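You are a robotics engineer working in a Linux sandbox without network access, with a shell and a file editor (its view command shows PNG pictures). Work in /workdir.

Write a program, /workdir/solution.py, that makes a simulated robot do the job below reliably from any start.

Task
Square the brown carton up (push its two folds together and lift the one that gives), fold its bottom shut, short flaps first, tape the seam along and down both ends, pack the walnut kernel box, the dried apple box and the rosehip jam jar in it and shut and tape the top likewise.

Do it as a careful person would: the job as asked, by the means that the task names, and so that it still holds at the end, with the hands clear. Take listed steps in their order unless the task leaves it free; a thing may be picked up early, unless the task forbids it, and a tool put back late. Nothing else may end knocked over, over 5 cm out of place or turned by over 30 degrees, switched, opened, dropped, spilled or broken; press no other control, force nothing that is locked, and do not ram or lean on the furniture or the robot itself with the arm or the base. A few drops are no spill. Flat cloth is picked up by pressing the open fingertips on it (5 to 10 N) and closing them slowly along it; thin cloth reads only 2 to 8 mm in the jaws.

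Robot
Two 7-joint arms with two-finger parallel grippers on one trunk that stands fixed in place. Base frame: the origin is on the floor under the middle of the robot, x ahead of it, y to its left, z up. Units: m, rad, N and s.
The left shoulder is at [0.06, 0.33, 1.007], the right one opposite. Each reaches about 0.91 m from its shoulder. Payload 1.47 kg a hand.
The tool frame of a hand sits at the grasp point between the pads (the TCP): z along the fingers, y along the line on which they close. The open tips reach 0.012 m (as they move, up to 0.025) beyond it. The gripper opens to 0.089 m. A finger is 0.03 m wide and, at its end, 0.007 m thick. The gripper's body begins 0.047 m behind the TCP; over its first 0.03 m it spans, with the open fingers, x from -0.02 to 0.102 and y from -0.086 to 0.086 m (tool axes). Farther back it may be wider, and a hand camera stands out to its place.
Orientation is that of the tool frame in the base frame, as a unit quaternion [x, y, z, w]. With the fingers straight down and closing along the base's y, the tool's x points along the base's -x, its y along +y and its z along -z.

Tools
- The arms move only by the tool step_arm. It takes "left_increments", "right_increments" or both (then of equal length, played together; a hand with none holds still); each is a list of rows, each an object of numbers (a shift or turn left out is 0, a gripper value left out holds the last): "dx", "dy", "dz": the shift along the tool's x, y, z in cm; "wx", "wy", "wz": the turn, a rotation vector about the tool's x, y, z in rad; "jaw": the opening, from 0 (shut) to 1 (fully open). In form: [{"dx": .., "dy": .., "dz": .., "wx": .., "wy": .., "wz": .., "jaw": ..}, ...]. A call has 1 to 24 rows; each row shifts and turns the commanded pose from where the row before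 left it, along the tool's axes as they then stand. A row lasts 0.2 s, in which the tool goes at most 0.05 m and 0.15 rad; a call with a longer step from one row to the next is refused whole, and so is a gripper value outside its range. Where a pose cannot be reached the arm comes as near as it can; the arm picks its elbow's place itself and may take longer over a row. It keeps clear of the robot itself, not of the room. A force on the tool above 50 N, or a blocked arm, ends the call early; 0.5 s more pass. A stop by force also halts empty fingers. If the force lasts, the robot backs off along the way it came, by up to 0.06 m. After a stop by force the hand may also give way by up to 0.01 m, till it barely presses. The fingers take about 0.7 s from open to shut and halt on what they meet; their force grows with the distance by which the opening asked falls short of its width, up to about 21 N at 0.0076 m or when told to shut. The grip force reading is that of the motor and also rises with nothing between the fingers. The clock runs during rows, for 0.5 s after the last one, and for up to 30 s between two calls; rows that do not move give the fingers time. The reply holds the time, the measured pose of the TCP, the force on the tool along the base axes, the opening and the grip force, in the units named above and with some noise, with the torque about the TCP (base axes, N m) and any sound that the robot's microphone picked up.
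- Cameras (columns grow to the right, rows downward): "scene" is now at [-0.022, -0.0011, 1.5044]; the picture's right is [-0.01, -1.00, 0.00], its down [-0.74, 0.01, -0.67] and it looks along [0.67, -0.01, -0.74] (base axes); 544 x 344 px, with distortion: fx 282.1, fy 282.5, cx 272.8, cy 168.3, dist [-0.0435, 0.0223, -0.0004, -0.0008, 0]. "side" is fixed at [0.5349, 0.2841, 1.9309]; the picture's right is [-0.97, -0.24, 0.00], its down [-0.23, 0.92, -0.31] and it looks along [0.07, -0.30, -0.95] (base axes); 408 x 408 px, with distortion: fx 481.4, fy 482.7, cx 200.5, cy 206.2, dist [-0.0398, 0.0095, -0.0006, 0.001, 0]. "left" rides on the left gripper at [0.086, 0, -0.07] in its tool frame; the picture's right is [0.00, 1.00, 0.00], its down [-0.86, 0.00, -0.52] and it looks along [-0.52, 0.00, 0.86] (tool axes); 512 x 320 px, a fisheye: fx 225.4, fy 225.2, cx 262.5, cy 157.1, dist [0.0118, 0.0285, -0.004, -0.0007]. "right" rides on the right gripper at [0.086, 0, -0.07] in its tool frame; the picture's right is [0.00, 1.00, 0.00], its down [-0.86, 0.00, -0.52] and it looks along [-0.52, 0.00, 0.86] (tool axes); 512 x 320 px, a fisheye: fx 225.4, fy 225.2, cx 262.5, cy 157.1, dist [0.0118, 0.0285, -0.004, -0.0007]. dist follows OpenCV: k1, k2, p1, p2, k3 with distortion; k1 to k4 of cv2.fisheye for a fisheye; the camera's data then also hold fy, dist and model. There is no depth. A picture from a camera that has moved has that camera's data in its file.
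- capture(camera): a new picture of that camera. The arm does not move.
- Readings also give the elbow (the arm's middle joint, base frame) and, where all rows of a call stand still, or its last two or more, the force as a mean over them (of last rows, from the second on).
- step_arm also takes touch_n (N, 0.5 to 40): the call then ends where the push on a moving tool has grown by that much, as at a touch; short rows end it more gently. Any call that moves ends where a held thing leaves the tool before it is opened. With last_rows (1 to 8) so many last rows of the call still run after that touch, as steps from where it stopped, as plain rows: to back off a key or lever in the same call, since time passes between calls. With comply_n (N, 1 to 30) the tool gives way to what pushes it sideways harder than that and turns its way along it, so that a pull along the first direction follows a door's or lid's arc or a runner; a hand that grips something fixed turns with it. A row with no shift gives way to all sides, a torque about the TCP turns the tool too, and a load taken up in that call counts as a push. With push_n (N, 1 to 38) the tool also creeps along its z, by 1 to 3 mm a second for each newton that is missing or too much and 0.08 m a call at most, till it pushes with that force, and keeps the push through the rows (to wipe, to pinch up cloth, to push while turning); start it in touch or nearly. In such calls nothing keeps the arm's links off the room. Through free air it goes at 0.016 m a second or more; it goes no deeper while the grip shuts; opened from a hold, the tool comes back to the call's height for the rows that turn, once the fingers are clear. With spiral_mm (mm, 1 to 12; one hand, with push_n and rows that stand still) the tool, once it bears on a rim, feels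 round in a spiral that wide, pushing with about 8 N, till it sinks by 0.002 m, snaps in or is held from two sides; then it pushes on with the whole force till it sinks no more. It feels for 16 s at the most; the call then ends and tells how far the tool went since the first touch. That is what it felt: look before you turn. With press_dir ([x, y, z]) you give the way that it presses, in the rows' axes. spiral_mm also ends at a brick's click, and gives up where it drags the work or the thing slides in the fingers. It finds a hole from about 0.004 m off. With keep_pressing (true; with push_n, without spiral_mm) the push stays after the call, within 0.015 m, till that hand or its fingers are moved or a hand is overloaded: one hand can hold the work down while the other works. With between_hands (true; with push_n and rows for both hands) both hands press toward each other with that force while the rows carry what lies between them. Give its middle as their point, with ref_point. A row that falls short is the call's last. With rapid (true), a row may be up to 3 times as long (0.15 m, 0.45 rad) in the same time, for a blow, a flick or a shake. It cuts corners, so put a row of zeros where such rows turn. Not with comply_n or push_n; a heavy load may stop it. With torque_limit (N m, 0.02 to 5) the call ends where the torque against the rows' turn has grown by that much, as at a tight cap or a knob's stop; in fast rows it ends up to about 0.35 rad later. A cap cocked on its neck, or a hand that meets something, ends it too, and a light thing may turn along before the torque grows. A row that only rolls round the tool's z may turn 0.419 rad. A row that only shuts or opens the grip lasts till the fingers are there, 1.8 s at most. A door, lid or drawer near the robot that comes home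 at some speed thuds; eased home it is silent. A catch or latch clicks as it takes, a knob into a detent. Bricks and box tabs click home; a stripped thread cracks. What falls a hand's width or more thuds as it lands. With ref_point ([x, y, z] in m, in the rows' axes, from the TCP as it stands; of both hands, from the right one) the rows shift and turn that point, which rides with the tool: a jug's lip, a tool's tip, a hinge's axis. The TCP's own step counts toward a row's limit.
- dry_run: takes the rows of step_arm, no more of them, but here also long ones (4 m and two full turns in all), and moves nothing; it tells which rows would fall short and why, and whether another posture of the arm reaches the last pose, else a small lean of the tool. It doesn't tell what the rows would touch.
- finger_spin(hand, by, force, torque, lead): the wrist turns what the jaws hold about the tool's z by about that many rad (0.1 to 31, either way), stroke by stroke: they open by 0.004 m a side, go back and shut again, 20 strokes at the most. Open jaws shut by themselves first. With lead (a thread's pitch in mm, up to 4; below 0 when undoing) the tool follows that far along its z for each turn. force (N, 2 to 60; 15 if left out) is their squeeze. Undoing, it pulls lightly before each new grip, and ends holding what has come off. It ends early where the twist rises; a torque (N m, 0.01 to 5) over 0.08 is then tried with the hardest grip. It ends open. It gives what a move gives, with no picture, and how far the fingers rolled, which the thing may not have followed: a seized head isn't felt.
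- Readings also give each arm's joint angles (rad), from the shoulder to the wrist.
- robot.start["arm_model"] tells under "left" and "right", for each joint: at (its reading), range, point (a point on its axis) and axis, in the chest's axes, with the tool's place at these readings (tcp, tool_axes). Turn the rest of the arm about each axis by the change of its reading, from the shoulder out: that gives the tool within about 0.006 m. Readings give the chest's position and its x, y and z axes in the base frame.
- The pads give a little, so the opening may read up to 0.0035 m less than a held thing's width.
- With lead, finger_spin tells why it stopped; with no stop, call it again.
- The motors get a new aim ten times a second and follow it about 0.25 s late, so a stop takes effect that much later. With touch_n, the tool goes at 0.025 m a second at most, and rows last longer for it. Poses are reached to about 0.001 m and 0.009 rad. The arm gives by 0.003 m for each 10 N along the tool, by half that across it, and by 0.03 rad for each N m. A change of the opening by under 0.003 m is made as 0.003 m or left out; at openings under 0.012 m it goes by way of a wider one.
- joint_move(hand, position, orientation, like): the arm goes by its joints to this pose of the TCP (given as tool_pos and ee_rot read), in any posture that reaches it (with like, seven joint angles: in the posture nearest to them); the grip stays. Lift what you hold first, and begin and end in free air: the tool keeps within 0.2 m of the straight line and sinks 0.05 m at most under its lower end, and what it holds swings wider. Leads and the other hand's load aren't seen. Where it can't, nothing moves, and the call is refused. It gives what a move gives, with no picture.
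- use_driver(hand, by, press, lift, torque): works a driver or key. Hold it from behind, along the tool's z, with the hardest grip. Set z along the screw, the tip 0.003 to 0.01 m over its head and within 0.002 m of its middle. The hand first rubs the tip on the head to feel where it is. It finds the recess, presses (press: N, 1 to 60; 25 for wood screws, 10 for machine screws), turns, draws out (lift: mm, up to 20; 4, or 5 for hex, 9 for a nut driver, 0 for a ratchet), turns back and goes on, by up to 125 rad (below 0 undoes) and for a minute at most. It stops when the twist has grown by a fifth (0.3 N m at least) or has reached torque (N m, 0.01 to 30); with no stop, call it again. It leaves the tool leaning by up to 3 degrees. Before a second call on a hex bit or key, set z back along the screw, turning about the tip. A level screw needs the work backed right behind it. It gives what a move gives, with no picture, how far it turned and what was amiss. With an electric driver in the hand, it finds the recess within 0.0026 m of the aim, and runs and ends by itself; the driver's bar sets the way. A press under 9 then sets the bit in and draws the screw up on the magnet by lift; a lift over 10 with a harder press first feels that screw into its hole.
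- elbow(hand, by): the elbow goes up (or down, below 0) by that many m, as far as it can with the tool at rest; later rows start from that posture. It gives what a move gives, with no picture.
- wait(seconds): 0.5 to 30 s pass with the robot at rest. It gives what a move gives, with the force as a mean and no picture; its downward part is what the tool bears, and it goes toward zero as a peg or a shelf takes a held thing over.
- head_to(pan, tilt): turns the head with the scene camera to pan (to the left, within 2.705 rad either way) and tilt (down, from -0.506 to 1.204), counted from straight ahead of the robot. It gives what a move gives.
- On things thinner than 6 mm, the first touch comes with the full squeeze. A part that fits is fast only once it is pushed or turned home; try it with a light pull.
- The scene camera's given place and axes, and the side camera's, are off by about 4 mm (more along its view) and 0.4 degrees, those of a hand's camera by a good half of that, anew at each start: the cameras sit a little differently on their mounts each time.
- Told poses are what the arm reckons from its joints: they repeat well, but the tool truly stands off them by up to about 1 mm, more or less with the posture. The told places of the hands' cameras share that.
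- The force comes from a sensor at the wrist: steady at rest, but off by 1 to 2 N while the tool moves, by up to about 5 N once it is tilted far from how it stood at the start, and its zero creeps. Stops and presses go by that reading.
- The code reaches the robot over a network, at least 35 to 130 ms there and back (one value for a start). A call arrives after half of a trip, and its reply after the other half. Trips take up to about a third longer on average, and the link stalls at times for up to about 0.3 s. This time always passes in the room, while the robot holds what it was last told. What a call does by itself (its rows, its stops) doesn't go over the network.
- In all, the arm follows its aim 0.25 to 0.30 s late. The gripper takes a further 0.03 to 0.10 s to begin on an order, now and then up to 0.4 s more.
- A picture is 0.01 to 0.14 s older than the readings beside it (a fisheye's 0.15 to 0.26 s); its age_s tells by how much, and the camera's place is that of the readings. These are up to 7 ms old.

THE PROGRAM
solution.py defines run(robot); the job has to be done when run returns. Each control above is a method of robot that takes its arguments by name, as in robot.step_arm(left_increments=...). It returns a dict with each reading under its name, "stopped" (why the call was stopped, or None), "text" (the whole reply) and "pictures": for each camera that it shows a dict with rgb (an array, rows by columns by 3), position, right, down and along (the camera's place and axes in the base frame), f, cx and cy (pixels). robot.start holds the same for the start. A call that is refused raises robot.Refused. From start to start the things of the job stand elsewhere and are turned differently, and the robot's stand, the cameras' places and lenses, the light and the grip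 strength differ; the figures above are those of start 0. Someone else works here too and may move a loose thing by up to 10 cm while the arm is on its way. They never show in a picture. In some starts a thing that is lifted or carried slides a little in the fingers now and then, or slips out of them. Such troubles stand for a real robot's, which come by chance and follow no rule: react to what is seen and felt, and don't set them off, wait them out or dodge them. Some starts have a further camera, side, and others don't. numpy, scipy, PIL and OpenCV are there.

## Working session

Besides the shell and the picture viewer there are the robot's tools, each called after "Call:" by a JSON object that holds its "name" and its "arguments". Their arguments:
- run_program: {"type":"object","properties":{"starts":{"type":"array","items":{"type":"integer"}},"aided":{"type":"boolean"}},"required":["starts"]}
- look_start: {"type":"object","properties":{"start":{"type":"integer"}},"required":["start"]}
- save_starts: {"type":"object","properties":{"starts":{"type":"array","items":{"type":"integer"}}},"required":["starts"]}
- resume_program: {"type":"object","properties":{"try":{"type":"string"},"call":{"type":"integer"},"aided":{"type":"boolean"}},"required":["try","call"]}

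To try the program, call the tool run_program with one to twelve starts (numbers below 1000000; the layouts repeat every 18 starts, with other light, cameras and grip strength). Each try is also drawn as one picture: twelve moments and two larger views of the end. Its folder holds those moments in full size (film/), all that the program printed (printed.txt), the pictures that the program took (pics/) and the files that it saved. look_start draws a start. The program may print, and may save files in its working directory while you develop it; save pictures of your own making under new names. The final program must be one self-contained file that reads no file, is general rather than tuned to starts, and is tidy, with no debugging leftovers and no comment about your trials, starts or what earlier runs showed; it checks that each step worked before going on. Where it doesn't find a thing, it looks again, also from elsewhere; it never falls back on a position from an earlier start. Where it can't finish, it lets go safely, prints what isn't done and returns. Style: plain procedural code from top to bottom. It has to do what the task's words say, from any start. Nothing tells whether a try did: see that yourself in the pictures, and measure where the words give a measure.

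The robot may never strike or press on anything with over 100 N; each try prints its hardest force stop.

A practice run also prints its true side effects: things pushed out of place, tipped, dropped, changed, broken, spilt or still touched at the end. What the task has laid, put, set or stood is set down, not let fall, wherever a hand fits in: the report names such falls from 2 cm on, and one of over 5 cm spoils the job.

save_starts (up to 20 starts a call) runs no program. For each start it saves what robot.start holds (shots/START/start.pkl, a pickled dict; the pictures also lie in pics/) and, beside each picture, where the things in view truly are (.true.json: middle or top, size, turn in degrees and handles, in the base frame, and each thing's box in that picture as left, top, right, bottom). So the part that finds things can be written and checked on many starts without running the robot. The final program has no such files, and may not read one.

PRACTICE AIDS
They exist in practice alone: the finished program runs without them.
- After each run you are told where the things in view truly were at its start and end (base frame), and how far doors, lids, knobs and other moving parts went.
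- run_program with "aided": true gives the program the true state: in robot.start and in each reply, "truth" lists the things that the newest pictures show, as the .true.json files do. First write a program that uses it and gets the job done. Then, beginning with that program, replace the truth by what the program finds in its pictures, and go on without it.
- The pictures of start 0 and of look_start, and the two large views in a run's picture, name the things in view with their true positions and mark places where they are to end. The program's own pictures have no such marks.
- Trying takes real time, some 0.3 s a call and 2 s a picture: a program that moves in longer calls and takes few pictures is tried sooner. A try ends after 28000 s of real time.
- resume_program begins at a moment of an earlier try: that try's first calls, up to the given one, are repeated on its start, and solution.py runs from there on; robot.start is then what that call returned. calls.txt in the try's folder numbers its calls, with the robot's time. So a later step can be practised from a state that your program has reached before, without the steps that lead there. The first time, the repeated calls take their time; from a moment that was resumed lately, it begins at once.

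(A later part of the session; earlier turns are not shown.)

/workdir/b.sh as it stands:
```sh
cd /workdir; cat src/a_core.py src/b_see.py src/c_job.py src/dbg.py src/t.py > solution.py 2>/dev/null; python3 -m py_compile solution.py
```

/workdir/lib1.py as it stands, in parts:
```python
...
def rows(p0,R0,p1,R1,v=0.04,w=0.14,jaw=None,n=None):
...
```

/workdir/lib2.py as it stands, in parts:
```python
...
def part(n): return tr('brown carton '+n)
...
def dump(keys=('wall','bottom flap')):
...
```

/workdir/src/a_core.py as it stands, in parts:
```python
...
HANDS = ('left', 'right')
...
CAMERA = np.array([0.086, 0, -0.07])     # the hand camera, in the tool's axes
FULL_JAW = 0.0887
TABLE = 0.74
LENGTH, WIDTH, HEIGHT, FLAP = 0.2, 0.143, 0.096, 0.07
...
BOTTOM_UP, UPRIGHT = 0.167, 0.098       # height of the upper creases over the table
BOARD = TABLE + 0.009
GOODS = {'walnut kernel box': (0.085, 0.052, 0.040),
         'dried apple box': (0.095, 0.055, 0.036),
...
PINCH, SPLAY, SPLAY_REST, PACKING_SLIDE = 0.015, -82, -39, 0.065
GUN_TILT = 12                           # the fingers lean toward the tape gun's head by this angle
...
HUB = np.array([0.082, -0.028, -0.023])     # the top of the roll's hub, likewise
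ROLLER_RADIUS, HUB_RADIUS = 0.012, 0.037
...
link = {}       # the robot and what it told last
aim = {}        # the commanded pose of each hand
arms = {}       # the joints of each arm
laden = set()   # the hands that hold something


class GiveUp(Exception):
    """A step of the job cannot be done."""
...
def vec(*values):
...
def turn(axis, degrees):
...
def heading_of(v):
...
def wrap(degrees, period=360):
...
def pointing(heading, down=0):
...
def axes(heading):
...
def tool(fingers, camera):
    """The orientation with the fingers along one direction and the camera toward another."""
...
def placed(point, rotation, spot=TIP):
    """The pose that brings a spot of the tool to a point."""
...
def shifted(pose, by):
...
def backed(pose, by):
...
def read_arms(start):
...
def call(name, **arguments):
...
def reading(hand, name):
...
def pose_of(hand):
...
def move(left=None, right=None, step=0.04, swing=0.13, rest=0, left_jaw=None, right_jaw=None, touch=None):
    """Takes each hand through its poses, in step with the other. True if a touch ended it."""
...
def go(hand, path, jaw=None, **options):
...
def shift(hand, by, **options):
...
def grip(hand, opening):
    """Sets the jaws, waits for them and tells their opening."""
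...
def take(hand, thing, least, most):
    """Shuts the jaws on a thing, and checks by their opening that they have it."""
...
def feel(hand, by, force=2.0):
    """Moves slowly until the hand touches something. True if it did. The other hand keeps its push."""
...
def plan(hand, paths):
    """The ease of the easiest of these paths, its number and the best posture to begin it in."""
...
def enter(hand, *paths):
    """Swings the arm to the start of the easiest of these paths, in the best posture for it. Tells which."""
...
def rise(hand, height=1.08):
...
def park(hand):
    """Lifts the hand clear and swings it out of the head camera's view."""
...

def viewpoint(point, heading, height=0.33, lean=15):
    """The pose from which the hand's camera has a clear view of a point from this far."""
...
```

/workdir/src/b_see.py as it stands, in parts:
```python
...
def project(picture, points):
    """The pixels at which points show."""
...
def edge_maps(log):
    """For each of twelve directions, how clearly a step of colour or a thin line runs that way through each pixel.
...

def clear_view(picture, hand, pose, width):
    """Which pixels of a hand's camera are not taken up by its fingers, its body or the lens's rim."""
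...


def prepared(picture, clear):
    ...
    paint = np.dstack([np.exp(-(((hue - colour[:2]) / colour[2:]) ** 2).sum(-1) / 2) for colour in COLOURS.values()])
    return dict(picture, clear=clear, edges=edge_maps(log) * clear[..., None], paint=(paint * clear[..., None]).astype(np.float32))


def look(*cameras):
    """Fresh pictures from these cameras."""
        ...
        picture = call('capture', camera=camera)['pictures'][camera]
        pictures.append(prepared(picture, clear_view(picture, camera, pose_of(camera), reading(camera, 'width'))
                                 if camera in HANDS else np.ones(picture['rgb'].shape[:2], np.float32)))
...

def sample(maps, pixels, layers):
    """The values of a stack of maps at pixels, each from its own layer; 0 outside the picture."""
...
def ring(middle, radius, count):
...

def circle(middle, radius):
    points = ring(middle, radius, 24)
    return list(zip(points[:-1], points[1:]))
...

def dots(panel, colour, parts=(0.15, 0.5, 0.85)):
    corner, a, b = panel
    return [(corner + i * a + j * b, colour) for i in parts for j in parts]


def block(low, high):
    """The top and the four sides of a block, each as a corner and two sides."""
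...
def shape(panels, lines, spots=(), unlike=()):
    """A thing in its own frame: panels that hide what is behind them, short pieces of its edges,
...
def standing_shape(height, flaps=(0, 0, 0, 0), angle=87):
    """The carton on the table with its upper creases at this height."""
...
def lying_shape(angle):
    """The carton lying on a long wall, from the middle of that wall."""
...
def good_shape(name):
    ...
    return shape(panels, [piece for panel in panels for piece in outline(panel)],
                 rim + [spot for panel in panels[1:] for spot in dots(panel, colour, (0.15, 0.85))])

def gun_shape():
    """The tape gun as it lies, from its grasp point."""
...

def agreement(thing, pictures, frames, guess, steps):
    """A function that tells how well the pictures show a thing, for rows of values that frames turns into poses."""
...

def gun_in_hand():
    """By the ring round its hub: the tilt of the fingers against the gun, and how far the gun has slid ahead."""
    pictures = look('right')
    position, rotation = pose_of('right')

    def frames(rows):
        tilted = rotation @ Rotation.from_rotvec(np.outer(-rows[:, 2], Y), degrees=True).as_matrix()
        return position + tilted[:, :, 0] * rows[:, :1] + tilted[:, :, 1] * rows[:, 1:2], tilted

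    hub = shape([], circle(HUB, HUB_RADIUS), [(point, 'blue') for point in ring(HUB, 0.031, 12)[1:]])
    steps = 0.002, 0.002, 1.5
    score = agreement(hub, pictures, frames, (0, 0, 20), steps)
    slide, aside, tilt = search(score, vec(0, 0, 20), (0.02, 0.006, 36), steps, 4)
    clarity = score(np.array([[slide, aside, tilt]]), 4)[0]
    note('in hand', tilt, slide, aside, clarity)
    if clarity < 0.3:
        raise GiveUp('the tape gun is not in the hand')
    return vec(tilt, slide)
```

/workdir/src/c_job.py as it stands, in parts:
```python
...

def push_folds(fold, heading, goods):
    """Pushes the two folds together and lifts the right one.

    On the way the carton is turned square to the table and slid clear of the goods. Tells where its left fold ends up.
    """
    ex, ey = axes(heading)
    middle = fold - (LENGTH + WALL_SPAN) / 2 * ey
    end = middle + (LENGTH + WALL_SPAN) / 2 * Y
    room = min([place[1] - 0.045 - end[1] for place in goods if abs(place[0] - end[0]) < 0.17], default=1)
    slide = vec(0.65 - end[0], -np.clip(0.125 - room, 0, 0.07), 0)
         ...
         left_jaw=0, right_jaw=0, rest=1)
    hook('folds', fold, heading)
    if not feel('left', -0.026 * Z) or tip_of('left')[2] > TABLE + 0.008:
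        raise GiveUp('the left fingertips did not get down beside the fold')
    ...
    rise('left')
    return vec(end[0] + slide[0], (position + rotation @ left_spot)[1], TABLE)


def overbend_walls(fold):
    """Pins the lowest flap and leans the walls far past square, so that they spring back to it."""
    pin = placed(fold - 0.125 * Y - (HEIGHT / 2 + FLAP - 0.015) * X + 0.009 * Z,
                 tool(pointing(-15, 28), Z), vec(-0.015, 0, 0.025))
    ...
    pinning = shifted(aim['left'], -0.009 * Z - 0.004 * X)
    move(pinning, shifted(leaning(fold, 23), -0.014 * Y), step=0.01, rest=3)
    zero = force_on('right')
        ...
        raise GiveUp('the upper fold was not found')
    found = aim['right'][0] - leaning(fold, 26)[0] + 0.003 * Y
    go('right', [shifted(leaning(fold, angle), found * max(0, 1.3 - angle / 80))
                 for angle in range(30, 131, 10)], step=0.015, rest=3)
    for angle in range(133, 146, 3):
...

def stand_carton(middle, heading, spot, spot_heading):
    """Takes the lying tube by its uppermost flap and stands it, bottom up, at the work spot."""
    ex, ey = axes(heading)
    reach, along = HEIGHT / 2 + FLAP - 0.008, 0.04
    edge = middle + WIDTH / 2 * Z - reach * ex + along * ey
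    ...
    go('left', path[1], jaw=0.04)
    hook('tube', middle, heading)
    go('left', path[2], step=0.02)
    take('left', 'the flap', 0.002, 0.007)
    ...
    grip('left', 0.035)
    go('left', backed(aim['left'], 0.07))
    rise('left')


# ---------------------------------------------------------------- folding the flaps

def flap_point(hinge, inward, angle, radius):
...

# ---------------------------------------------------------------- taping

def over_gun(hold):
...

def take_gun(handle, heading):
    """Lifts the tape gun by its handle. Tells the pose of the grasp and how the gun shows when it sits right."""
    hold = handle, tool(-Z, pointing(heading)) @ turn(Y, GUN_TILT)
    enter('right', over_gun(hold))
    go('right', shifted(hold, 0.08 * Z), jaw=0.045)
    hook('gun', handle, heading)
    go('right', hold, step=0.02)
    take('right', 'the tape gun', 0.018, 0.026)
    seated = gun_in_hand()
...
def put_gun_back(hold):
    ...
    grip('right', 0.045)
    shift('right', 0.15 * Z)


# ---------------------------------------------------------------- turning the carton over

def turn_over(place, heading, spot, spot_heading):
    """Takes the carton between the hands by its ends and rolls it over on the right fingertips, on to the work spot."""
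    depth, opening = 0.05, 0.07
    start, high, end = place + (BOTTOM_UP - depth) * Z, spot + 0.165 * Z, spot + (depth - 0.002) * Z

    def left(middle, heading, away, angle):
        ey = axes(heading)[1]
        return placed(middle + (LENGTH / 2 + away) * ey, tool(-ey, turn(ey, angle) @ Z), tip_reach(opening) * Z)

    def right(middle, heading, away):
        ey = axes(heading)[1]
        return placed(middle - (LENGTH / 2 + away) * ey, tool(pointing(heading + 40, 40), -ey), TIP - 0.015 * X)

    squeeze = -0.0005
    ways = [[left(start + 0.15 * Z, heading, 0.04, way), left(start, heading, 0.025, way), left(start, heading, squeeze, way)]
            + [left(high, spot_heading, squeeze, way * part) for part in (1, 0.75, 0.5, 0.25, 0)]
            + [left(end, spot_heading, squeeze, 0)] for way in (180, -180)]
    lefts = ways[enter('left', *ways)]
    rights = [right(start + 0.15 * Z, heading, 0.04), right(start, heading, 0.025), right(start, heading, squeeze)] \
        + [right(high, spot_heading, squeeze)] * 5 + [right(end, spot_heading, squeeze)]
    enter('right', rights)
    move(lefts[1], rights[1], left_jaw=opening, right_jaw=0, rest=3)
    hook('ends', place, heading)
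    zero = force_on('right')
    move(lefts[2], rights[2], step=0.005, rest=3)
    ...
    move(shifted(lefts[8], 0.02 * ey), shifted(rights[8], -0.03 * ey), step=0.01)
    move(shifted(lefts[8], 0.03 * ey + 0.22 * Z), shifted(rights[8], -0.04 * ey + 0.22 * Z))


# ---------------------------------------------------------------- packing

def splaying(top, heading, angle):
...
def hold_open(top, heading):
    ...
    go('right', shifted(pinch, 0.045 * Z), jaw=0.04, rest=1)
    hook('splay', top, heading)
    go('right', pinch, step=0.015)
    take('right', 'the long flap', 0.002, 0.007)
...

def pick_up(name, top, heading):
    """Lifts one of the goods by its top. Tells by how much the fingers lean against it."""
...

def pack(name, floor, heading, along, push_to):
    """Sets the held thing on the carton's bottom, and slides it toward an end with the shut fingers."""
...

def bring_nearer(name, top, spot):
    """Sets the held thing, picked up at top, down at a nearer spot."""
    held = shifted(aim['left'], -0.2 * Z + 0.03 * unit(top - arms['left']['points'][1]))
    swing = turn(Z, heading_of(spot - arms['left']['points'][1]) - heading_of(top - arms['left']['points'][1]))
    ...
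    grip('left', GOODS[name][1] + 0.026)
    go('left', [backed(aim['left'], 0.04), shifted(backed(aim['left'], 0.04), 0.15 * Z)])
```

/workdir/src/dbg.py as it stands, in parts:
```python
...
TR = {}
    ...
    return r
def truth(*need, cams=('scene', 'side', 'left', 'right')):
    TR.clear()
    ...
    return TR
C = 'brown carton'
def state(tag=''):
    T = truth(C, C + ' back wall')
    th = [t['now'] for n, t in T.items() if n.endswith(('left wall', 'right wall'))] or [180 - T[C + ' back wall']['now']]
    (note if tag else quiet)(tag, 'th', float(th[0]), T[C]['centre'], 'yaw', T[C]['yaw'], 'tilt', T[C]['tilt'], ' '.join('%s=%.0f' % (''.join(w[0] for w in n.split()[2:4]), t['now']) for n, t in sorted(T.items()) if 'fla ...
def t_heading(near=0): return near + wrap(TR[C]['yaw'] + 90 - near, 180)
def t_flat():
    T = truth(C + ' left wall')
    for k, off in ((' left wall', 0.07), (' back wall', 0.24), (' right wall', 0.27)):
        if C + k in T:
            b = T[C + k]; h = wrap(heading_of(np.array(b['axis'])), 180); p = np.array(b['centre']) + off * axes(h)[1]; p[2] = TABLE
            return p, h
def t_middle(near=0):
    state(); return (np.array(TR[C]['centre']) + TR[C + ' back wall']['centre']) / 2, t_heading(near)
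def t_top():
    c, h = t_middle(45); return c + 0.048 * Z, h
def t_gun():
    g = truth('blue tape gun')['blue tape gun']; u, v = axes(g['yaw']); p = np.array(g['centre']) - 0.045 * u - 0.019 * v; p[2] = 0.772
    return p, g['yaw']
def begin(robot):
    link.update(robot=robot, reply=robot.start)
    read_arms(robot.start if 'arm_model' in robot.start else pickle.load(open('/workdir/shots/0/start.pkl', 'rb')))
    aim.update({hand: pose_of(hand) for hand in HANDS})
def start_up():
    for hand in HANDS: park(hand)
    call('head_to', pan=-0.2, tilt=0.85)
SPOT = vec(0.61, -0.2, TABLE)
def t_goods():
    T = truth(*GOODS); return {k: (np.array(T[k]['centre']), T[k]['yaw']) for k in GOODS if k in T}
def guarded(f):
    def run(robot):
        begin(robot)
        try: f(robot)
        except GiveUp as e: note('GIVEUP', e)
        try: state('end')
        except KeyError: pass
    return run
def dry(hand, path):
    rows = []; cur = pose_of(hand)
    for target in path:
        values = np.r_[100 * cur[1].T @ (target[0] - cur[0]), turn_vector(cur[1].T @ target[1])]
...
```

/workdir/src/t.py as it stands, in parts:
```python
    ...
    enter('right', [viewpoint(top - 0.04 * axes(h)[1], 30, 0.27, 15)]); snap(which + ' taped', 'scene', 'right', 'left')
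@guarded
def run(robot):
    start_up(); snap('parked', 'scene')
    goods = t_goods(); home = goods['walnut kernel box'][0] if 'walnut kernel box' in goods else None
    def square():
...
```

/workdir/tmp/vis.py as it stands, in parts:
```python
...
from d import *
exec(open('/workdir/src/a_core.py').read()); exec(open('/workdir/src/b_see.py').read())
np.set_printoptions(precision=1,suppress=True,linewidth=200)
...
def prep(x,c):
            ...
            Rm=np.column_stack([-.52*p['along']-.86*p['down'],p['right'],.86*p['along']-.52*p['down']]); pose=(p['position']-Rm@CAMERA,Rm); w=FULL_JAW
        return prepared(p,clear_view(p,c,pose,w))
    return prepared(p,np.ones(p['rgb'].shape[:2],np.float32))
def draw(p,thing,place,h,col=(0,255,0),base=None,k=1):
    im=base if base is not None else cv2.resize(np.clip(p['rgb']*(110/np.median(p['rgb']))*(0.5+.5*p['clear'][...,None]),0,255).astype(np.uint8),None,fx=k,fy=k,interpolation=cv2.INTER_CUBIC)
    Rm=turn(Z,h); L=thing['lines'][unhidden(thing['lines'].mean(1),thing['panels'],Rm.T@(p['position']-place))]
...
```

View /workdir/tmp/a.png

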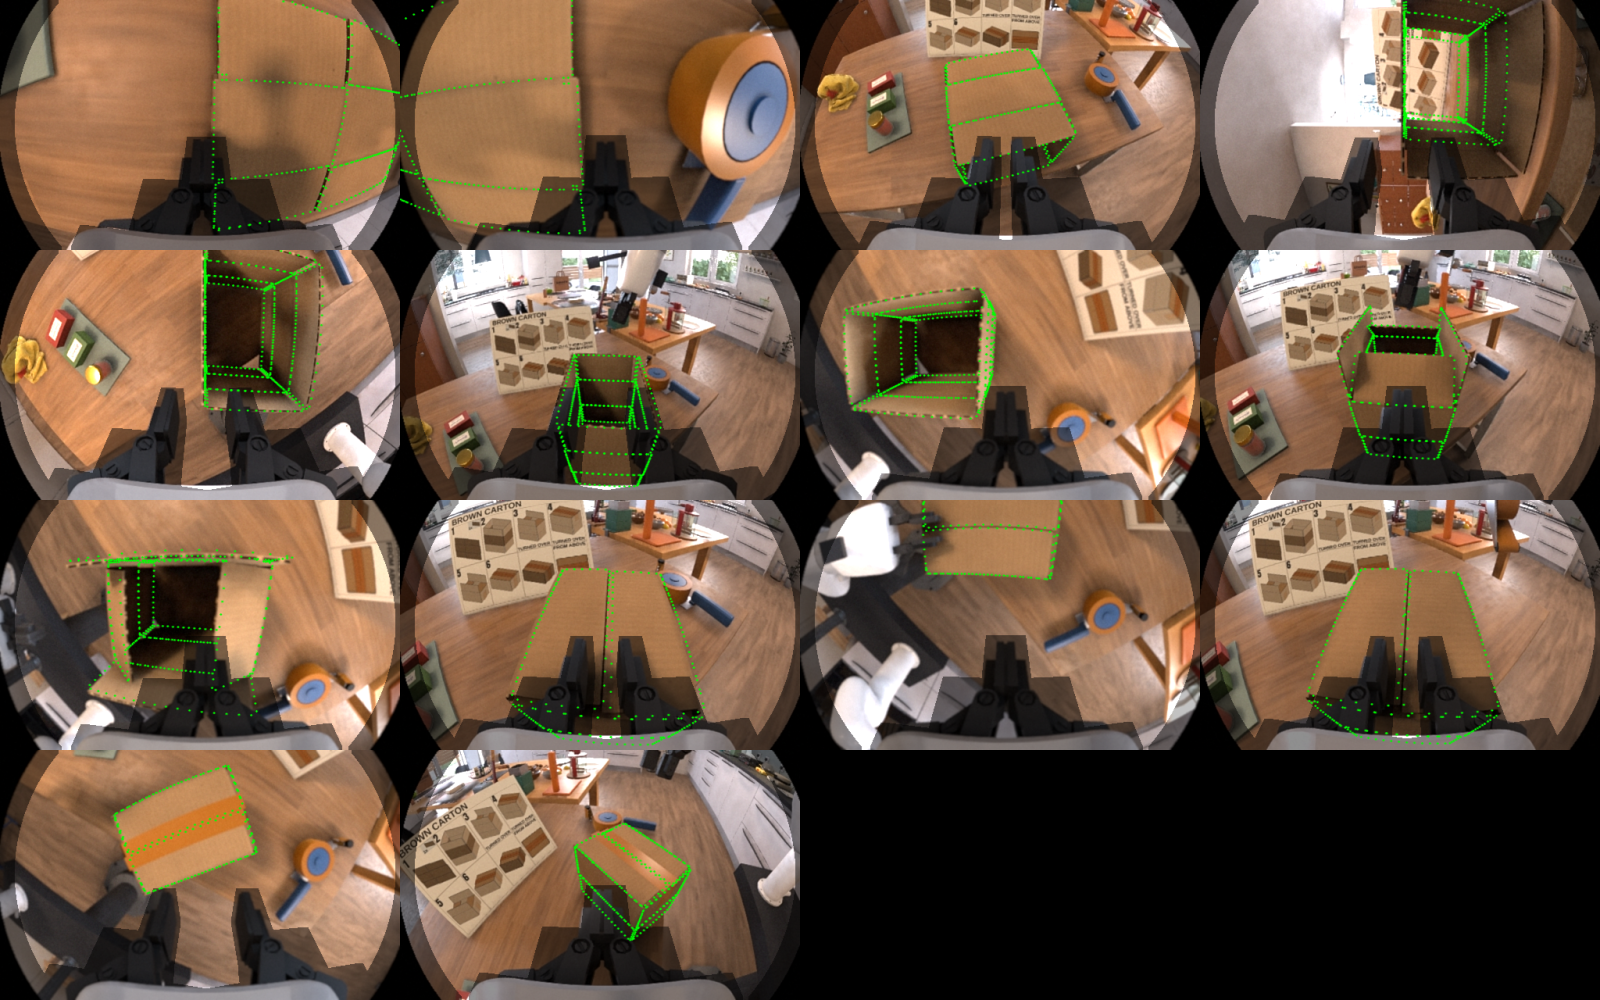

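```bash
cd /workdir && python3 - <<'E'
p='src/b_see.py'; s=open(p).read()
old=s[s.index("def agreement("):s.index("def gun_in_hand(")]
new='''def drawn(picture, lines):
    """The middles of short lines in a picture, and the numbers of their directions."""
    ends = project(picture, lines)
    way = ends[..., 1, :] - ends[..., 0, :]
    return ends.mean(-2), np.round(np.arctan2(way[..., 1], way[..., 0]) / np.radians(15)).astype(int) % 12


def visible_parts(thing, picture, pose):
    """The pieces of edge that a picture would show of a thing in a pose, none twice, and its spots, their colours and weights."""
    eye = pose[1].T @ (picture['position'] - pose[0])
    lines = thing['lines'][unhidden(thing['lines'].mean(1), thing['panels'], eye)]
    middles, directions = drawn(picture, pose[0] + lines @ pose[1].T)
    same = (np.linalg.norm(middles[:, None] - middles, axis=-1) < picture['f'] / 70) & (np.abs(wrap(directions[:, None] - directions, 12)) < 2)
    kept = []
    for i in range(len(lines)):
        if not same[i, kept].any():
            kept.append(i)
    shown = unhidden(thing['spots'], thing['panels'], eye)
    signs = thing['signs'][shown]
    return lines[kept], thing['spots'][shown], thing['colours'][shown], signs / max(1, (signs > 0).sum())


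def agreement(thing, pictures, poses, guess, step):
    """A function that tells how well the pictures show a thing, for rows of values that poses turns into its poses."""
    pose = [part[0] for part in poses(np.array([guess]))]
    parts = [visible_parts(thing, picture, pose) for picture in pictures]
    blurred = {}

    def score(rows, level):
        positions, rotations = poses(rows)
        total = 0
        for i, (picture, (lines, spots, colours, weights)) in enumerate(zip(pictures, parts)):
            if (i, level) not in blurred:
                distance = np.linalg.norm(pose[0] + lines.mean(1) @ pose[1].T - picture['position'], axis=1).mean()
                spread = max(0.3, 0.5 * step * picture['f'] / distance / 2 ** level)
                edges, paint = [cv2.GaussianBlur(picture[key], (0, 0), spread) for key in ('edges', 'paint')]
                blurred[i, level] = edges * np.hypot(1, spread / 2), paint
            edges, paint = blurred[i, level]
            ends, dots = [positions[:, None] + points.reshape(-1, 3) @ rotations.transpose(0, 2, 1) for points in (lines, spots)]
            total = total + sample(edges, *drawn(picture, ends.reshape(len(rows), -1, 2, 3))).sum(1) \\
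                + len(lines) * sample(paint, project(picture, dots), colours) @ weights
        return total

    return score


def quality(thing, pictures, pose):
    """How clearly the pictures show a thing in a pose: its edges count up to about 0.7, its colours up to 1."""
    edges, paint = np.zeros(2), np.zeros(2)
    for picture in pictures:
        lines, spots, colours, weights = visible_parts(thing, picture, pose)
        middles, directions = drawn(picture, pose[0] + lines @ pose[1].T)
        dots = project(picture, pose[0] + spots @ pose[1].T)
        edges += sample(picture['edges'], middles, directions).sum(), sample(picture['clear'], middles, 0).sum()
        paint += sample(picture['paint'], dots, colours) @ weights, sample(picture['clear'], dots, 0) @ (weights * (weights > 0))
    return edges[0] / max(edges[1], 0.1 * len(thing['lines']), 15) + paint[0] / max(paint[1], 0.5)


def fit(thing, pictures, place, heading, reach, swing):
    """The place and heading near these at which a thing fits the pictures best, and how well it fits there."""
    def poses(rows):
        rotations = Rotation.from_rotvec(np.outer(rows[:, 2], Z), degrees=True).as_matrix()
        return np.c_[rows[:, :2], np.full(len(rows), place[2])], rotations

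    size = np.linalg.norm(thing['lines'][..., :2], axis=-1).mean()

    def refined(start, reach, swing, step):
        score = agreement(thing, pictures, poses, start, step)
        return search(score, start, (*np.broadcast_to(reach, 2), swing), (step, step, np.degrees(step / size)), 4)

    fits = []
    for scope in ((0.024, min(swing, 10), 0.008), (reach, swing, 0.012))[:1 + (np.max(reach) > 0.03)]:
        x, y, angle = refined(refined(vec(place[0], place[1], heading), *scope), 0.008, min(swing, 0.4 / size), 0.004)
        fits.append((vec(x, y, place[2]), angle, quality(thing, pictures, (vec(x, y, place[2]), turn(Z, angle)))))
    return fits[-1] if fits[-1][2] > 1.1 * fits[0][2] else fits[0]


'''
s=s.replace(old,new)
s=s.replace("return dict(picture, clear=clear, edges=edge_maps(log) * clear[..., None], paint=(paint * clear[..., None]).astype(np.float32))",
"clear = clear[..., None]\n    return dict(picture, clear=clear, edges=edge_maps(log) * clear, paint=paint.astype(np.float32) * clear)")
old=s[s.index("def gun_in_hand("):]
new='''def gun_in_hand():
    """By its hub: the tilt of the fingers against the gun, and how far the gun has slid ahead in them."""
    pictures = look('right')
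    position, rotation = pose_of('right')

    def poses(rows):
        tilted = rotation @ Rotation.from_rotvec(np.outer(-rows[:, 2], Y), degrees=True).as_matrix()
        return position + tilted[:, :, 0] * rows[:, :1] + tilted[:, :, 1] * rows[:, 1:2], tilted

    hub = shape([], circle(HUB, HUB_RADIUS, 60), [(point, 'blue') for point in ring(HUB, 0.031, 12)[1:]])
    start = vec(0, 0, 20)
    best = search(agreement(hub, pictures, poses, start, 0.002), start, (0.02, 0.006, 36), (0.002, 0.002, 1.5), 4)
    clarity = quality(hub, pictures, [part[0] for part in poses(best[None])])
    note('in hand', best, clarity)
    if clarity < 0.5:
        raise GiveUp('the tape gun is not in the hand')
    return vec(best[2], best[0])
'''
s=s.replace(old,new)
s=s.replace("""def circle(middle, radius):
    points = ring(middle, radius, 24)""","""def circle(middle, radius, count=24):
    points = ring(middle, radius, count)""")
s=s.replace("""def dots(panel, colour, parts=(0.15, 0.5, 0.85)):
    corner, a, b = panel
    return [(corner + i * a + j * b, colour) for i in parts for j in parts]


""","")
s=s.replace("[spot for panel in panels[1:] for spot in dots(panel, colour, (0.15, 0.85))]","[(corner + i * a + j * b, colour) for corner, a, b in panels[1:] for i in (0.15, 0.85) for j in (0.15, 0.85)]")
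s=s.replace("def clear_view(picture, hand, pose, width):","def clear_view(picture, pose, width):").replace("clear_view(picture, camera, pose_of","clear_view(picture, pose_of")
open(p,'w').write(s)
E
sed -i "s/clear_view(p,c,pose,w)/clear_view(p,pose,w)/; s/(0.5+.5\*p\['clear'\]\[...,None\])/(0.5+.5*p['clear'])/" tmp/vis.py
python3 tmp/v4.py 060,061 'near folds,tube,near tube,stood,bottom' & (python3 tmp/v1.py > tmp/o1; python3 tmp/v2.py >> tmp/o1) ; wait; cat tmp/o1
```

```text
37 near folds   l   3   -2  -0.8 (0.35) | r   1   -2   0.8 (0.37) | lr   3   -2  -0.7 (0.32)
37 tube         s -39   44 -16.5 (0.09) | l   2    3  -0.5 (0.38)
37 near tube    l   0    0  -0.1 (0.39)
37 stood        s   2   -8  -1.4 (0.28) | l   1   -3  -0.8 (0.28)
39 near folds   l  -3   -3  -0.4 (0.27) | r   1   -1   0.3 (0.33) | lr  -2   -1   0.7 (0.27)
39 tube         s 103  133  -0.1 (0.13) | l  -4    3  -0.0 (0.31)
39 near tube    l   1    2   0.4 (0.37)
39 stood        s  -0   -4  -1.2 (0.28) | l  -1    3   0.5 (0.25)
40 near folds   l  -1    0  -0.7 (0.28) | r  -3    2   1.0 (0.40) | lr  -1    2   0.5 (0.30)
40 tube         s 118   92  -0.7 (0.13) | l  -3    5   0.3 (0.37)
40 near tube    l   1    3   0.4 (0.37)
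40 stood        s   7   -6  -1.3 (0.32) | l   1    1  -1.4 (0.25)
40 bottom open  s   7   -7  -1.1 (0.27) | l   0   -2   4.2 (0.27) | r   1    2  -0.5 (0.35) | lr   1    2  -0.7 (0.32)
40 bottom short s   8   -5   1.2 (0.24) | l   1    1   0.7 (0.31) | r  -4    5  -0.2 (0.31) | lr  -2    4   0.6 (0.26)
40 bottom long  s  -7    0   7.5 (0.15) | l   1    1  -0.0 (0.30) | r   0    4   0.4 (0.48) | lr   0    2   0.2 (0.37)
43 near folds   l   2    3  -0.4 (0.31) | r  -5   -1   1.2 (0.34) | lr   1    2  -0.3 (0.29)
43 tube         s  61 -114 -19.2 (0.12) | l   1    7  -0.4 (0.37)
43 near tube    l   3    0   0.2 (0.40)
43 stood        s   8    9  -1.0 (0.32) | l   2   -1   0.2 (0.30)
43 bottom open  s   9    7  -1.0 (0.26) | l   4   -5  -2.1 (0.31) | r  -2    1   0.6 (0.30) | lr  -3   -1   0.3 (0.28)
43 bottom short s   9   11  -0.7 (0.23) | l   5   -2  -0.2 (0.35) | r  -5    3  -0.8 (0.27) | lr   5   -0   0.4 (0.24)
43 bottom long  s -10   13   9.6 (0.14) | l   3   -2   0.4 (0.38) | r  -2    3   0.0 (0.42) | lr   3   -2   0.3 (0.29)
43 bottom held  s  12   10   1.0 (0.17) | l   3   -2  -0.4 (0.44)
43 bottom taped s  10    8  -0.7 (0.26) | r   0    2   0.2 (0.27) | l   1   -4  -0.2 (0.29) | lr   0   -4  -0.2 (0.26)
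0    7    0  -1.1 (0.37) |   -1    6  -0.2 (0.38) ||    1    3  -2.2 (1.15) |   -1    7   0.0 (1.49) |   -2    5  -0.4 (1.45) 1.6 1.8
19    8   -9  -1.5 (0.28) |    0    1  -0.2 (0.37) ||   -6    4  -3.4 (1.01) |   -2    1  -0.1 (1.61) |   -2    2  -0.8 (1.54) 1.5 1.9
21    7    3  -0.4 (0.34) |    4    4  -0.4 (0.35) ||   -1   15  -6.7 (1.15) |    0    2  -0.9 (1.64) |    0    2  -0.6 (1.53) 1.4 1.8
22   11    7  -0.2 (0.34) |    4   -0   0.0 (0.31) ||    3   13  -0.5 (1.12) |    2    1   0.2 (1.60) |    2    1   0.5 (1.54) 1.4 1.8
25    9    9  -0.6 (0.33) |   -2    3   0.2 (0.42) ||   -6   17  -2.9 (1.01) |   -1    2  -0.7 (1.53) |   -1    2  -0.7 (1.53) 1.4 1.7
27    5    2  -0.9 (0.35) |   -1    1   0.4 (0.36) ||   -4    6  -3.0 (1.06) |   -1    0  -0.8 (1.47) |   -1   -1  -0.8 (1.42) 1.4 1.8
31    0    1  -1.9 (0.26) |   -2    1  -0.6 (0.38) ||  -21    9  -0.7 (0.99) |   -1    1   0.0 (1.54) |   -2    1  -0.3 (1.52) 1.4 1.8
33   15   -6  -0.7 (0.29) |   -0    6   0.4 (0.40) ||    3    4  -5.5 (1.12) |   -3    5  -0.4 (1.64) |   -2    6  -0.8 (1.56) 1.6 1.6
34    7   -4  -0.5 (0.35) |    4    5  -0.1 (0.35) ||   -2    6  -3.8 (1.19) |    1    7  -0.9 (1.56) |    0    6  -0.9 (1.51) 1.4 1.8
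0    2    1   4.0 (0.91) |   1   -2  -0.1 (1.34) |   4   -2   0.6 (0.83) |  -0    0  -0.7 (1.15) |  -2    0  -0.0 (0.89) |  -0   -4  -0.0 (1.15) 0.3
19   -7   -4   2.6 (0.89) |   1   -0  -0.2 (1.36) |  -8   -2   4.7 (0.74) |   0   -0   0.3 (1.32) |  -1    2  -0.0 (0.59) |   2   -1  -0.0 (1.12) 0.3
21    2    5   0.9 (0.86) |   3   -1   0.2 (1.32) |  10    5  -1.3 (1.09) |   3   -2   0.6 (1.46) |  -0    3  -0.0 (0.76) |   2   -3  -0.0 (0.87) 0.3
22    4   11   4.2 (0.95) |  -0    0  -0.6 (1.34) |  12    7  -0.7 (0.82) |  -1   -1   0.5 (1.36) |  -0    9   0.0 (0.87) |  -1   -1   0.0 (0.76) 0.3
25    8   -7  -0.8 (0.57) |  -0   -0   1.9 (1.25) |   8   -8   3.1 (0.57) |   0   -2   1.3 (1.45) |   9   -8   0.0 (0.62) |  -0   -3   0.0 (0.78) 0.3
27   -2    3   5.8 (0.85) |   0   -2   0.3 (1.40) |   3    2   2.1 (1.00) |   2   -3   0.8 (1.31) |  -5   -0  -0.0 (0.71) |  -1   -3  -0.0 (1.13) 0.3
29    0  -11  -1.5 (0.79) |  -7   -9  -2.7 (1.12) |   6  -16  -0.0 (0.70) 0.1
31   -2   -1   3.1 (0.72) |   4    1   1.0 (1.35) |   3   -0   2.2 (0.97) |   4    0   0.3 (1.27) | -11   -2   0.0 (0.73) |   2    1   0.0 (0.93) 0.4
32    9   -1   6.1 (0.90) |  15    0   3.8 (0.82) |   2   -2  -0.0 (0.81) 0.1
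33   16    5   4.8 (0.77) |   2   -3   1.3 (1.42) |  18    2   4.3 (0.83) |   3   -3  -0.1 (1.32) |   9   -0   0.0 (0.59) |  -0   -3   0.0 (1.20) 0.3
34    5   -5   0.0 (1.06) |   3   -6  -0.7 (1.39) |  11   -5  -3.9 (0.98) |   0   -7   0.5 (1.51) |  -1   -3  -0.0 (0.87) |   0   -7  -0.0 (0.60) 0.4
```

```bash
cd /workdir && cp -r src src_ctx7a && python3 - <<'E'
p='src/a_core.py'; s=open(p).read()
s=s.replace("""laden = set()   # the hands that hold something
""","""laden = set()   # the hands that hold something
seen = {}       # the place and heading in which each thing was seen last
""")
s=s.replace("""GOODS = {'walnut""","""SPOT, SPOT_HEADING = np.array([0.605, -0.195, TABLE]), 54     # where both arms can work on the standing carton
CARTON, GUN = 'carton', 'tape gun'
GOODS = {'walnut""")
s=s[:s.index("def viewpoint(")]+'''def withdraw(hand):
    """Lets go of what the fingers hold, and lifts the hand clear."""
    if hand in laden:
        grip(hand, min(FULL_JAW, reading(hand, 'width') + 0.02))
    if aim[hand][0][2] < 1.0:
        go(hand, backed(aim[hand], 0.05), step=0.02)
        rise(hand, 1.04)


def attempt(hands, step, *arguments):
    """Does a step. If it goes wrong, takes these hands clear and begins it anew."""
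    for tries_left in (3, 2, 1, 0):
        try:
            return step(*arguments)
        except GiveUp as trouble:
            if not tries_left:
                raise
            print('Trying again, because %s.' % trouble)
            for hand in hands:
                withdraw(hand)


def view_from(hand, point, distance=0.31):
    """Brings the hand's camera to a clear view of a point."""
    outward = heading_of(point - arms[hand]['points'][1])
    for lean in (15, 30, 45):
        views = [[placed(point - distance * pointing(heading, 105 - lean),
                         tool(pointing(heading, 90 - lean), pointing(heading)), CAMERA)]
                 for heading in outward + vec(0, -25, 25)]
        if plan(hand, views)[0] > 0.3:
            break
    enter(hand, *views)
'''
open(p,'w').write(s)

p='src/b_see.py'; s=open(p).read()
s=s.replace('''def gun_in_hand():''','''def sight(name, thing, pictures, reach=0.12, swing=30):
    """Looks for a thing round where it was seen last. True if it shows; its place is then noted."""
    place, heading, clarity = fit(thing, pictures, *seen[name], reach, swing * (name != 'rosehip jam jar'))
    if clarity > (0.2 if name == CARTON else 0.48):
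        seen[name] = place, heading
        return True
    return False


def find(name, thing, hand):
    """Looks at a thing with a hand's camera. If it does not show, searches with the head's camera and looks from elsewhere."""
    top = np.r_[thing['lines'].mean((0, 1))[:2], thing['lines'][..., 2].max()]
    for aside in (0, 0, 0.12, -0.12):
        view_from(hand, seen[name][0] + turn(Z, seen[name][1]) @ top + aside * Y, 0.36 if top[2] < 0.02 else 0.3)
        if sight(name, thing, look(hand), 0.12 + abs(aside), 40):
            return seen[name]
        park(hand)
        sight(name, thing, look('scene'), 0.3, 90 if name in GOODS else 45)
    raise GiveUp('the %s was not found' % name)


def confirm(name, thing, *cameras):
    """Looks again from close by, and tells the thing's place if it is still where the hand is heading."""
    place, heading = seen[name]
    if not sight(name, thing, look(*cameras)) or np.linalg.norm(seen[name][0] - place) > 0.018 or abs(seen[name][1] - heading) > 7:
        raise GiveUp('the %s is no longer where it was' % name)
    return seen[name]


def survey():
    """Takes the arms out of the way and looks over the table for everything."""
    for hand in HANDS:
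        park(hand)
    call('head_to', pan=-0.2, tilt=0.85)
    pictures = look('scene')
    seen.update({CARTON: (vec(0.68, -0.2, TABLE), 0), GUN: (vec(0.68, -0.52, TABLE + 0.032), 0)})
    sight(CARTON, lying_shape(2), pictures, (0.15, 0.25), 40)
    sight(GUN, gun_shape(), pictures, (0.17, 0.25), 60)
    for name in GOODS:
        seen[name] = vec(0.73, 0.15, BOARD), 0
        if not sight(name, good_shape(name), pictures, (0.23, 0.3), 90):
            find(name, good_shape(name), 'left')
            park('left')


def gun_in_hand():''')
open(p,'w').write(s)

p='src/c_job.py'; s=open(p).read()
def rep(a,b):
    global s
    assert a in s, a
    s=s.replace(a,b)
rep('''def push_folds(fold, heading, goods):
    """Pushes the two folds together and lifts the right one.

    On the way the carton is turned square to the table and slid clear of the goods. Tells where its left fold ends up.
    """
    ex, ey = axes(heading)
''','''def push_folds(place, heading):
    """Pushes the two folds together and lifts the right one.

    On the way the carton is turned square to the table and slid clear of the goods.
    """
    ex, ey = axes(heading)
    fold = place + (LENGTH / 2 - 0.001) * ey
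''')
rep("room = min([place[1] - 0.045 - end[1] for place in goods if abs(place[0] - end[0]) < 0.17], default=1)",
    "room = min([seen[name][0][1] - 0.045 - end[1] for name in GOODS if abs(seen[name][0][0] - end[0]) < 0.17], default=1)")
rep("""    hook('folds', fold, heading)
    if not feel('left', -0.026 * Z)""","""    correction = confirm(CARTON, lying_shape(2), *HANDS)[0] - place
    move(shifted(aim['left'], correction), shifted(aim['right'], correction))
    if not feel('left', -0.026 * Z)""")
rep("""    return vec(end[0] + slide[0], (position + rotation @ left_spot)[1], TABLE)
""","""    seen[CARTON] = vec(end[0] + slide[0] + correction[0], (position + rotation @ left_spot)[1] - LENGTH / 2, TABLE), 0
""")
rep('''def overbend_walls(fold):
    """Pins the lowest flap and leans the walls far past square, so that they spring back to it."""
''','''def overbend_walls(place, angle):
    """Pins the lowest flap and leans the walls from their angle far past square, so that they spring back to it."""
    fold = place + LENGTH / 2 * Y
''')
rep("move(pinning, shifted(leaning(fold, 23), -0.014 * Y), step=0.01, rest=3)","go('right', shifted(leaning(fold, angle - 3), -0.014 * Y))\n    go('left', pinning, step=0.01, rest=3)")
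rep("leaning(fold, 26)[0]","leaning(fold, angle)[0]")
rep("for angle in range(30, 131, 10)], step=0.015, rest=3)","for angle in range(angle + 4, 131, 10)], step=0.015, rest=3)")
rep('''def stand_carton(middle, heading, spot, spot_heading):
    """Takes the lying tube by its uppermost flap and stands it, bottom up, at the work spot."""
    ex, ey = axes(heading)
''','''def square_up():
    """Makes the flat carton a square tube, and checks that it stays one."""
    push_folds(*find(CARTON, lying_shape(2), 'right'))
    overbend_walls(seen[CARTON][0], 26)
    pictures = look('left')
    if not sight(CARTON, lying_shape(85), pictures):
        raise GiveUp('the carton did not stay square')


def stand_carton():
    """Takes the lying tube by its uppermost flap and stands it, bottom up, at the work spot."""
    place, heading = seen[CARTON]
    spot, spot_heading = SPOT, SPOT_HEADING
    ex, ey = axes(heading)
    middle = place + 0.0745 * Z - 0.006 * ey
''')
rep("""    hook('tube', middle, heading)
""","""    confirm(CARTON, lying_shape(85), 'left')
""")
rep("""    go('left', backed(aim['left'], 0.07))
    rise('left')
""","""    go('left', backed(aim['left'], 0.07))
    rise('left')
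    seen[CARTON] = SPOT, SPOT_HEADING
    if not sight(CARTON, standing_shape(BOTTOM_UP), look('left')):
        raise GiveUp('the carton does not stand')
""")
rep('''# ---------------------------------------------------------------- taping
''','''def top_of(height):
    return seen[CARTON][0] + height * Z, seen[CARTON][1]


def shut_flaps(height, near_angle):
    """Shuts the upper end, short flaps first, and keeps it shut with the left hand."""
    reach_flaps(*top_of(height))
    confirm(CARTON, standing_shape(height, (near_angle, 0, 0, 0)), *HANDS)
    fold_short_flaps(*top_of(height))
    if not sight(CARTON, standing_shape(height, (near_angle, 0, 47, 47)), look(*HANDS)):
        raise GiveUp('the short flaps are not folded')
    fold_long_flaps(*top_of(height), near_angle)
    if not sight(CARTON, standing_shape(height, (90, 90, 90, 90)), look(*HANDS), 0.03):
        raise GiveUp('the long flaps are not shut')


# ---------------------------------------------------------------- taping
''')
rep('''def take_gun(handle, heading):
    """Lifts the tape gun by its handle. Tells the pose of the grasp and how the gun shows when it sits right."""
    hold = handle, tool(-Z, pointing(heading)) @ turn(Y, GUN_TILT)
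    enter('right', over_gun(hold))
    go('right', shifted(hold, 0.08 * Z), jaw=0.045)
    hook('gun', handle, heading)
''','''def gun_hold(handle, heading):
    return handle, tool(-Z, pointing(heading)) @ turn(Y, GUN_TILT)


def take_gun():
    """Lifts the tape gun by its handle. Tells the pose of the grasp and how the gun shows when it sits right."""
    hold = gun_hold(*find(GUN, gun_shape(), 'right'))
    enter('right', over_gun(hold))
    go('right', shifted(hold, 0.06 * Z), jaw=0.045)
    hold = gun_hold(*confirm(GUN, gun_shape(), 'right'))
''')
rep("take('right', 'the tape gun', 0.018, 0.026)","take('right', 'the ' + GUN, 0.018, 0.026)")
rep('''    shift('right', 0.15 * Z)


''','''    shift('right', 0.15 * Z)


def check_tape(height):
    """Looks at the seam and at both ends."""
    top, heading = top_of(height)
    ex, ey = axes(heading)
    enter('right', [(top - 0.11 * ey + 0.09 * Z, tool(-Z + 0.2 * X, -ey))])
    go('right', aim['right'], jaw=FULL_JAW, rest=3)
    enter('left', [(top + 0.2 * ey + 0.06 * Z, tool(pointing(heading - 90, 15), Z))])
    go('left', aim['left'], jaw=FULL_JAW, rest=3)
    pictures = look(*HANDS)
    if not sight(CARTON, standing_shape(height, (90, 90, 90, 90)), pictures):
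        raise GiveUp('the carton is not shut')


def tape(height):
    hold, seated = attempt(['right'], take_gun)
    roller, tilt = seat_gun(vec(0.66, -0.52, TABLE), seated)
    sight(CARTON, standing_shape(height, (90, 90, 90, 90)), look('left'), 0.03)
    tape_seam(*top_of(height), roller, tilt)
    put_gun_back(hold)
    check_tape(height)


''')
rep('''def turn_over(place, heading, spot, spot_heading):
    """Takes the carton between the hands by its ends and rolls it over on the right fingertips, on to the work spot."""
''','''def turn_over():
    """Takes the carton between the hands by its ends and rolls it over on the right fingertips, on to the work spot."""
    place, heading = seen[CARTON]
    spot, spot_heading = SPOT, SPOT_HEADING
''')
rep("""    hook('ends', place, heading)
""","""    confirm(CARTON, standing_shape(BOTTOM_UP, (90, 90, 90, 90)), *HANDS)
""")
rep("""shifted(rights[8], -0.04 * ey + 0.22 * Z))
""","""shifted(rights[8], -0.04 * ey + 0.22 * Z))
    seen[CARTON] = SPOT, SPOT_HEADING
    if not sight(CARTON, standing_shape(UPRIGHT), look(*HANDS)):
        raise GiveUp('the carton does not stand upright')
""")
rep("""    hook('splay', top, heading)
""","""    confirm(CARTON, standing_shape(UPRIGHT), 'right')
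""")
old=s[s.index("def pick_up("):s.index("def pack(")]
rep(old,'''def pick_up(name):
    """Lifts one of the goods by its top. Tells by how much the fingers lean against it."""
    place, heading = find(name, good_shape(name), 'left')
    for pitch, ways in pinches(name, place + GOODS[name][2] * Z, heading):
        if plan('left', ways)[0] > 0.2:
            break
    way = ways[enter('left', *ways)]
    note('pick', name, pitch)
    go('left', way[1], jaw=GOODS[name][1] + 0.026)
    now, new_heading = confirm(name, good_shape(name), 'left')
    swing = turn(Z, new_heading - heading)
    way = [(now + swing @ (position - place), swing @ rotation) for position, rotation in way]
    go('left', way[1:], step=0.015)
    take('left', 'the ' + name, GOODS[name][1] - 0.007, GOODS[name][1] + 0.005)
    go('left', way[1::-1], step=0.025)
    return pitch


''')
rep("""def bring_nearer(name, top, spot):
    \"\"\"Sets the held thing, picked up at top, down at a nearer spot.\"\"\"
""","""def bring_nearer(name, spot):
    \"\"\"Sets the held thing down at a spot nearer than the one it was picked up at.\"\"\"
    top, heading = seen[name]
""")
rep("""0.15 * Z)])
""","""0.15 * Z)])
    seen[name] = spot, heading + heading_of(swing[:, 0])
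""")
s+='''

def fetch(name, free_spot):
    if pick_up(name) > 15:
        bring_nearer(name, free_spot)
        pick_up(name)


def pack_goods():
    free_spot = seen['walnut kernel box'][0]
    top, heading = attempt(['right'], lambda: hold_open(*top_of(UPRIGHT))), seen[CARTON][1]
    floor = vec(top[0], top[1], TABLE + 0.006)
    for name, along, push_to in (('walnut kernel box', 0.01, 0.036), ('dried apple box', -0.018, -0.033), ('rosehip jam jar', 0, None)):
        attempt(['left'], fetch, name, free_spot)
        look('left')
        pack(name, floor, heading, along, push_to)
        seen[name] = floor + (0 if push_to is None else 0.068 * np.sign(push_to)) * axes(heading)[1], heading
        sight(name, good_shape(name), look('left'), 0.03)
    let_flap_go(top, heading)


def whole_job():
    survey()
    attempt(HANDS, square_up)
    attempt(HANDS, stand_carton)
    shut_flaps(BOTTOM_UP, 0)
    tape(BOTTOM_UP)
    attempt(HANDS, turn_over)
    pack_goods()
    shut_flaps(UPRIGHT, SPLAY_REST)
    tape(UPRIGHT)
'''
open(p,'w').write(s)

p='src/dbg.py'; s=open(p).read()
s=s[:s.index("def truth(")]+'''C = 'brown carton'
DATA = []
def callers():
    import traceback
    return [f.name for f in traceback.extract_stack() if 'solution' in f.filename and f.name not in ('look', 'sight', 'callers', 'run', '<module>', 'attempt', 'whole_job', '<lambda>')]
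_look = look
def look(*cams):
    TR.clear(); pics = _look(*cams)
    DATA.append(dict(tag='/'.join(callers()), n=link['n'], pics={c: {k: v for k, v in p.items() if k not in ('edges', 'paint', 'clear')} for c, p in zip(cams, pics)}, truth=dict(TR), seen=dict(seen), poses={h: pose_of(h) for h in HANDS}, widths={h: reading(h, 'width') for h in HANDS}))
    return pics
def true_place(name, thing):
    T = TR
    if name in GOODS and name in T: return np.array(T[name]['centre']), T[name]['yaw'], 180 if 'box' in name else 1e-6
    if name == GUN and 'blue tape gun' in T:
        g = T['blue tape gun']; u, v = axes(g['yaw']); return np.array(g['centre']) - 0.045 * u - 0.019 * v, g['yaw'], 360
    if name == CARTON and C in T:
        if T[C]['centre'][2] < 0.75: return np.array(T[C]['centre']), T[C]['yaw'] + 90, 180
        if C + ' back wall' in T: return (np.array(T[C]['centre']) + T[C + ' back wall']['centre']) / 2, T[C]['yaw'] + 90, 180
_fit, _sight = fit, sight
def fit(*a):
    link['fit'] = _fit(*a); return link['fit']
def sight(name, thing, *a):
    before = seen[name]; ok = _sight(name, thing, *a); f = link['fit']; t = true_place(name, thing); e = np.zeros(3)
    if t: e = np.r_[1000 * np.array(axes(f[1])) @ (f[0] - t[0]), wrap(f[1] - t[1], t[2])]
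    flaps = ' '.join('%s=%.0f' % (''.join(w[0] for w in n.split()[2:4]), t['now']) for n, t in sorted(TR.items()) if name == CARTON and ('flap' in n or 'left wall' in n) and abs(t['now']) > 2.5)
    moved = np.linalg.norm(f[0] - before[0])
    loud = not ok or (np.abs(e).max() > 9 or moved > 0.03) and 'survey' not in callers()
    (note if loud else quiet)('see' if ok else 'UNSEEN', '/'.join(callers()), name, '(%.3f %.3f %.0f) q%.2f moved %.0f' % (*f[0][:2], f[1], f[2], 1000 * moved), 'err %.0f %.0f %.1f' % tuple(e) if t else '', flaps)
    return ok
def begin(robot):
    link.update(robot=robot, reply=robot.start)
    read_arms(robot.start if 'arm_model' in robot.start else pickle.load(open('/workdir/shots/0/start.pkl', 'rb')))
    aim.update({hand: pose_of(hand) for hand in HANDS})
def guarded(f):
    def run(robot):
        begin(robot)
        try: f(robot); note('DONE')
        except GiveUp as e: note('GIVEUP', e)
        finally: pickle.dump(DATA, open('data.pkl', 'wb'))
    return run
def resume(run, n):
    """What was seen up to call n of an earlier try."""
    D = [x for x in pickle.load(open('/workdir/runs/%s/data.pkl' % run, 'rb')) if x['n'] > n]
    seen.update(D[0]['seen'])
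'''
open(p,'w').write(s)
open('src/t.py','w').write("@guarded\ndef run(robot):\n    whole_job()\n")
E
sh b.sh; python3 -m pyflakes solution.py 2>/dev/null | head
```

```text
(no output)
```

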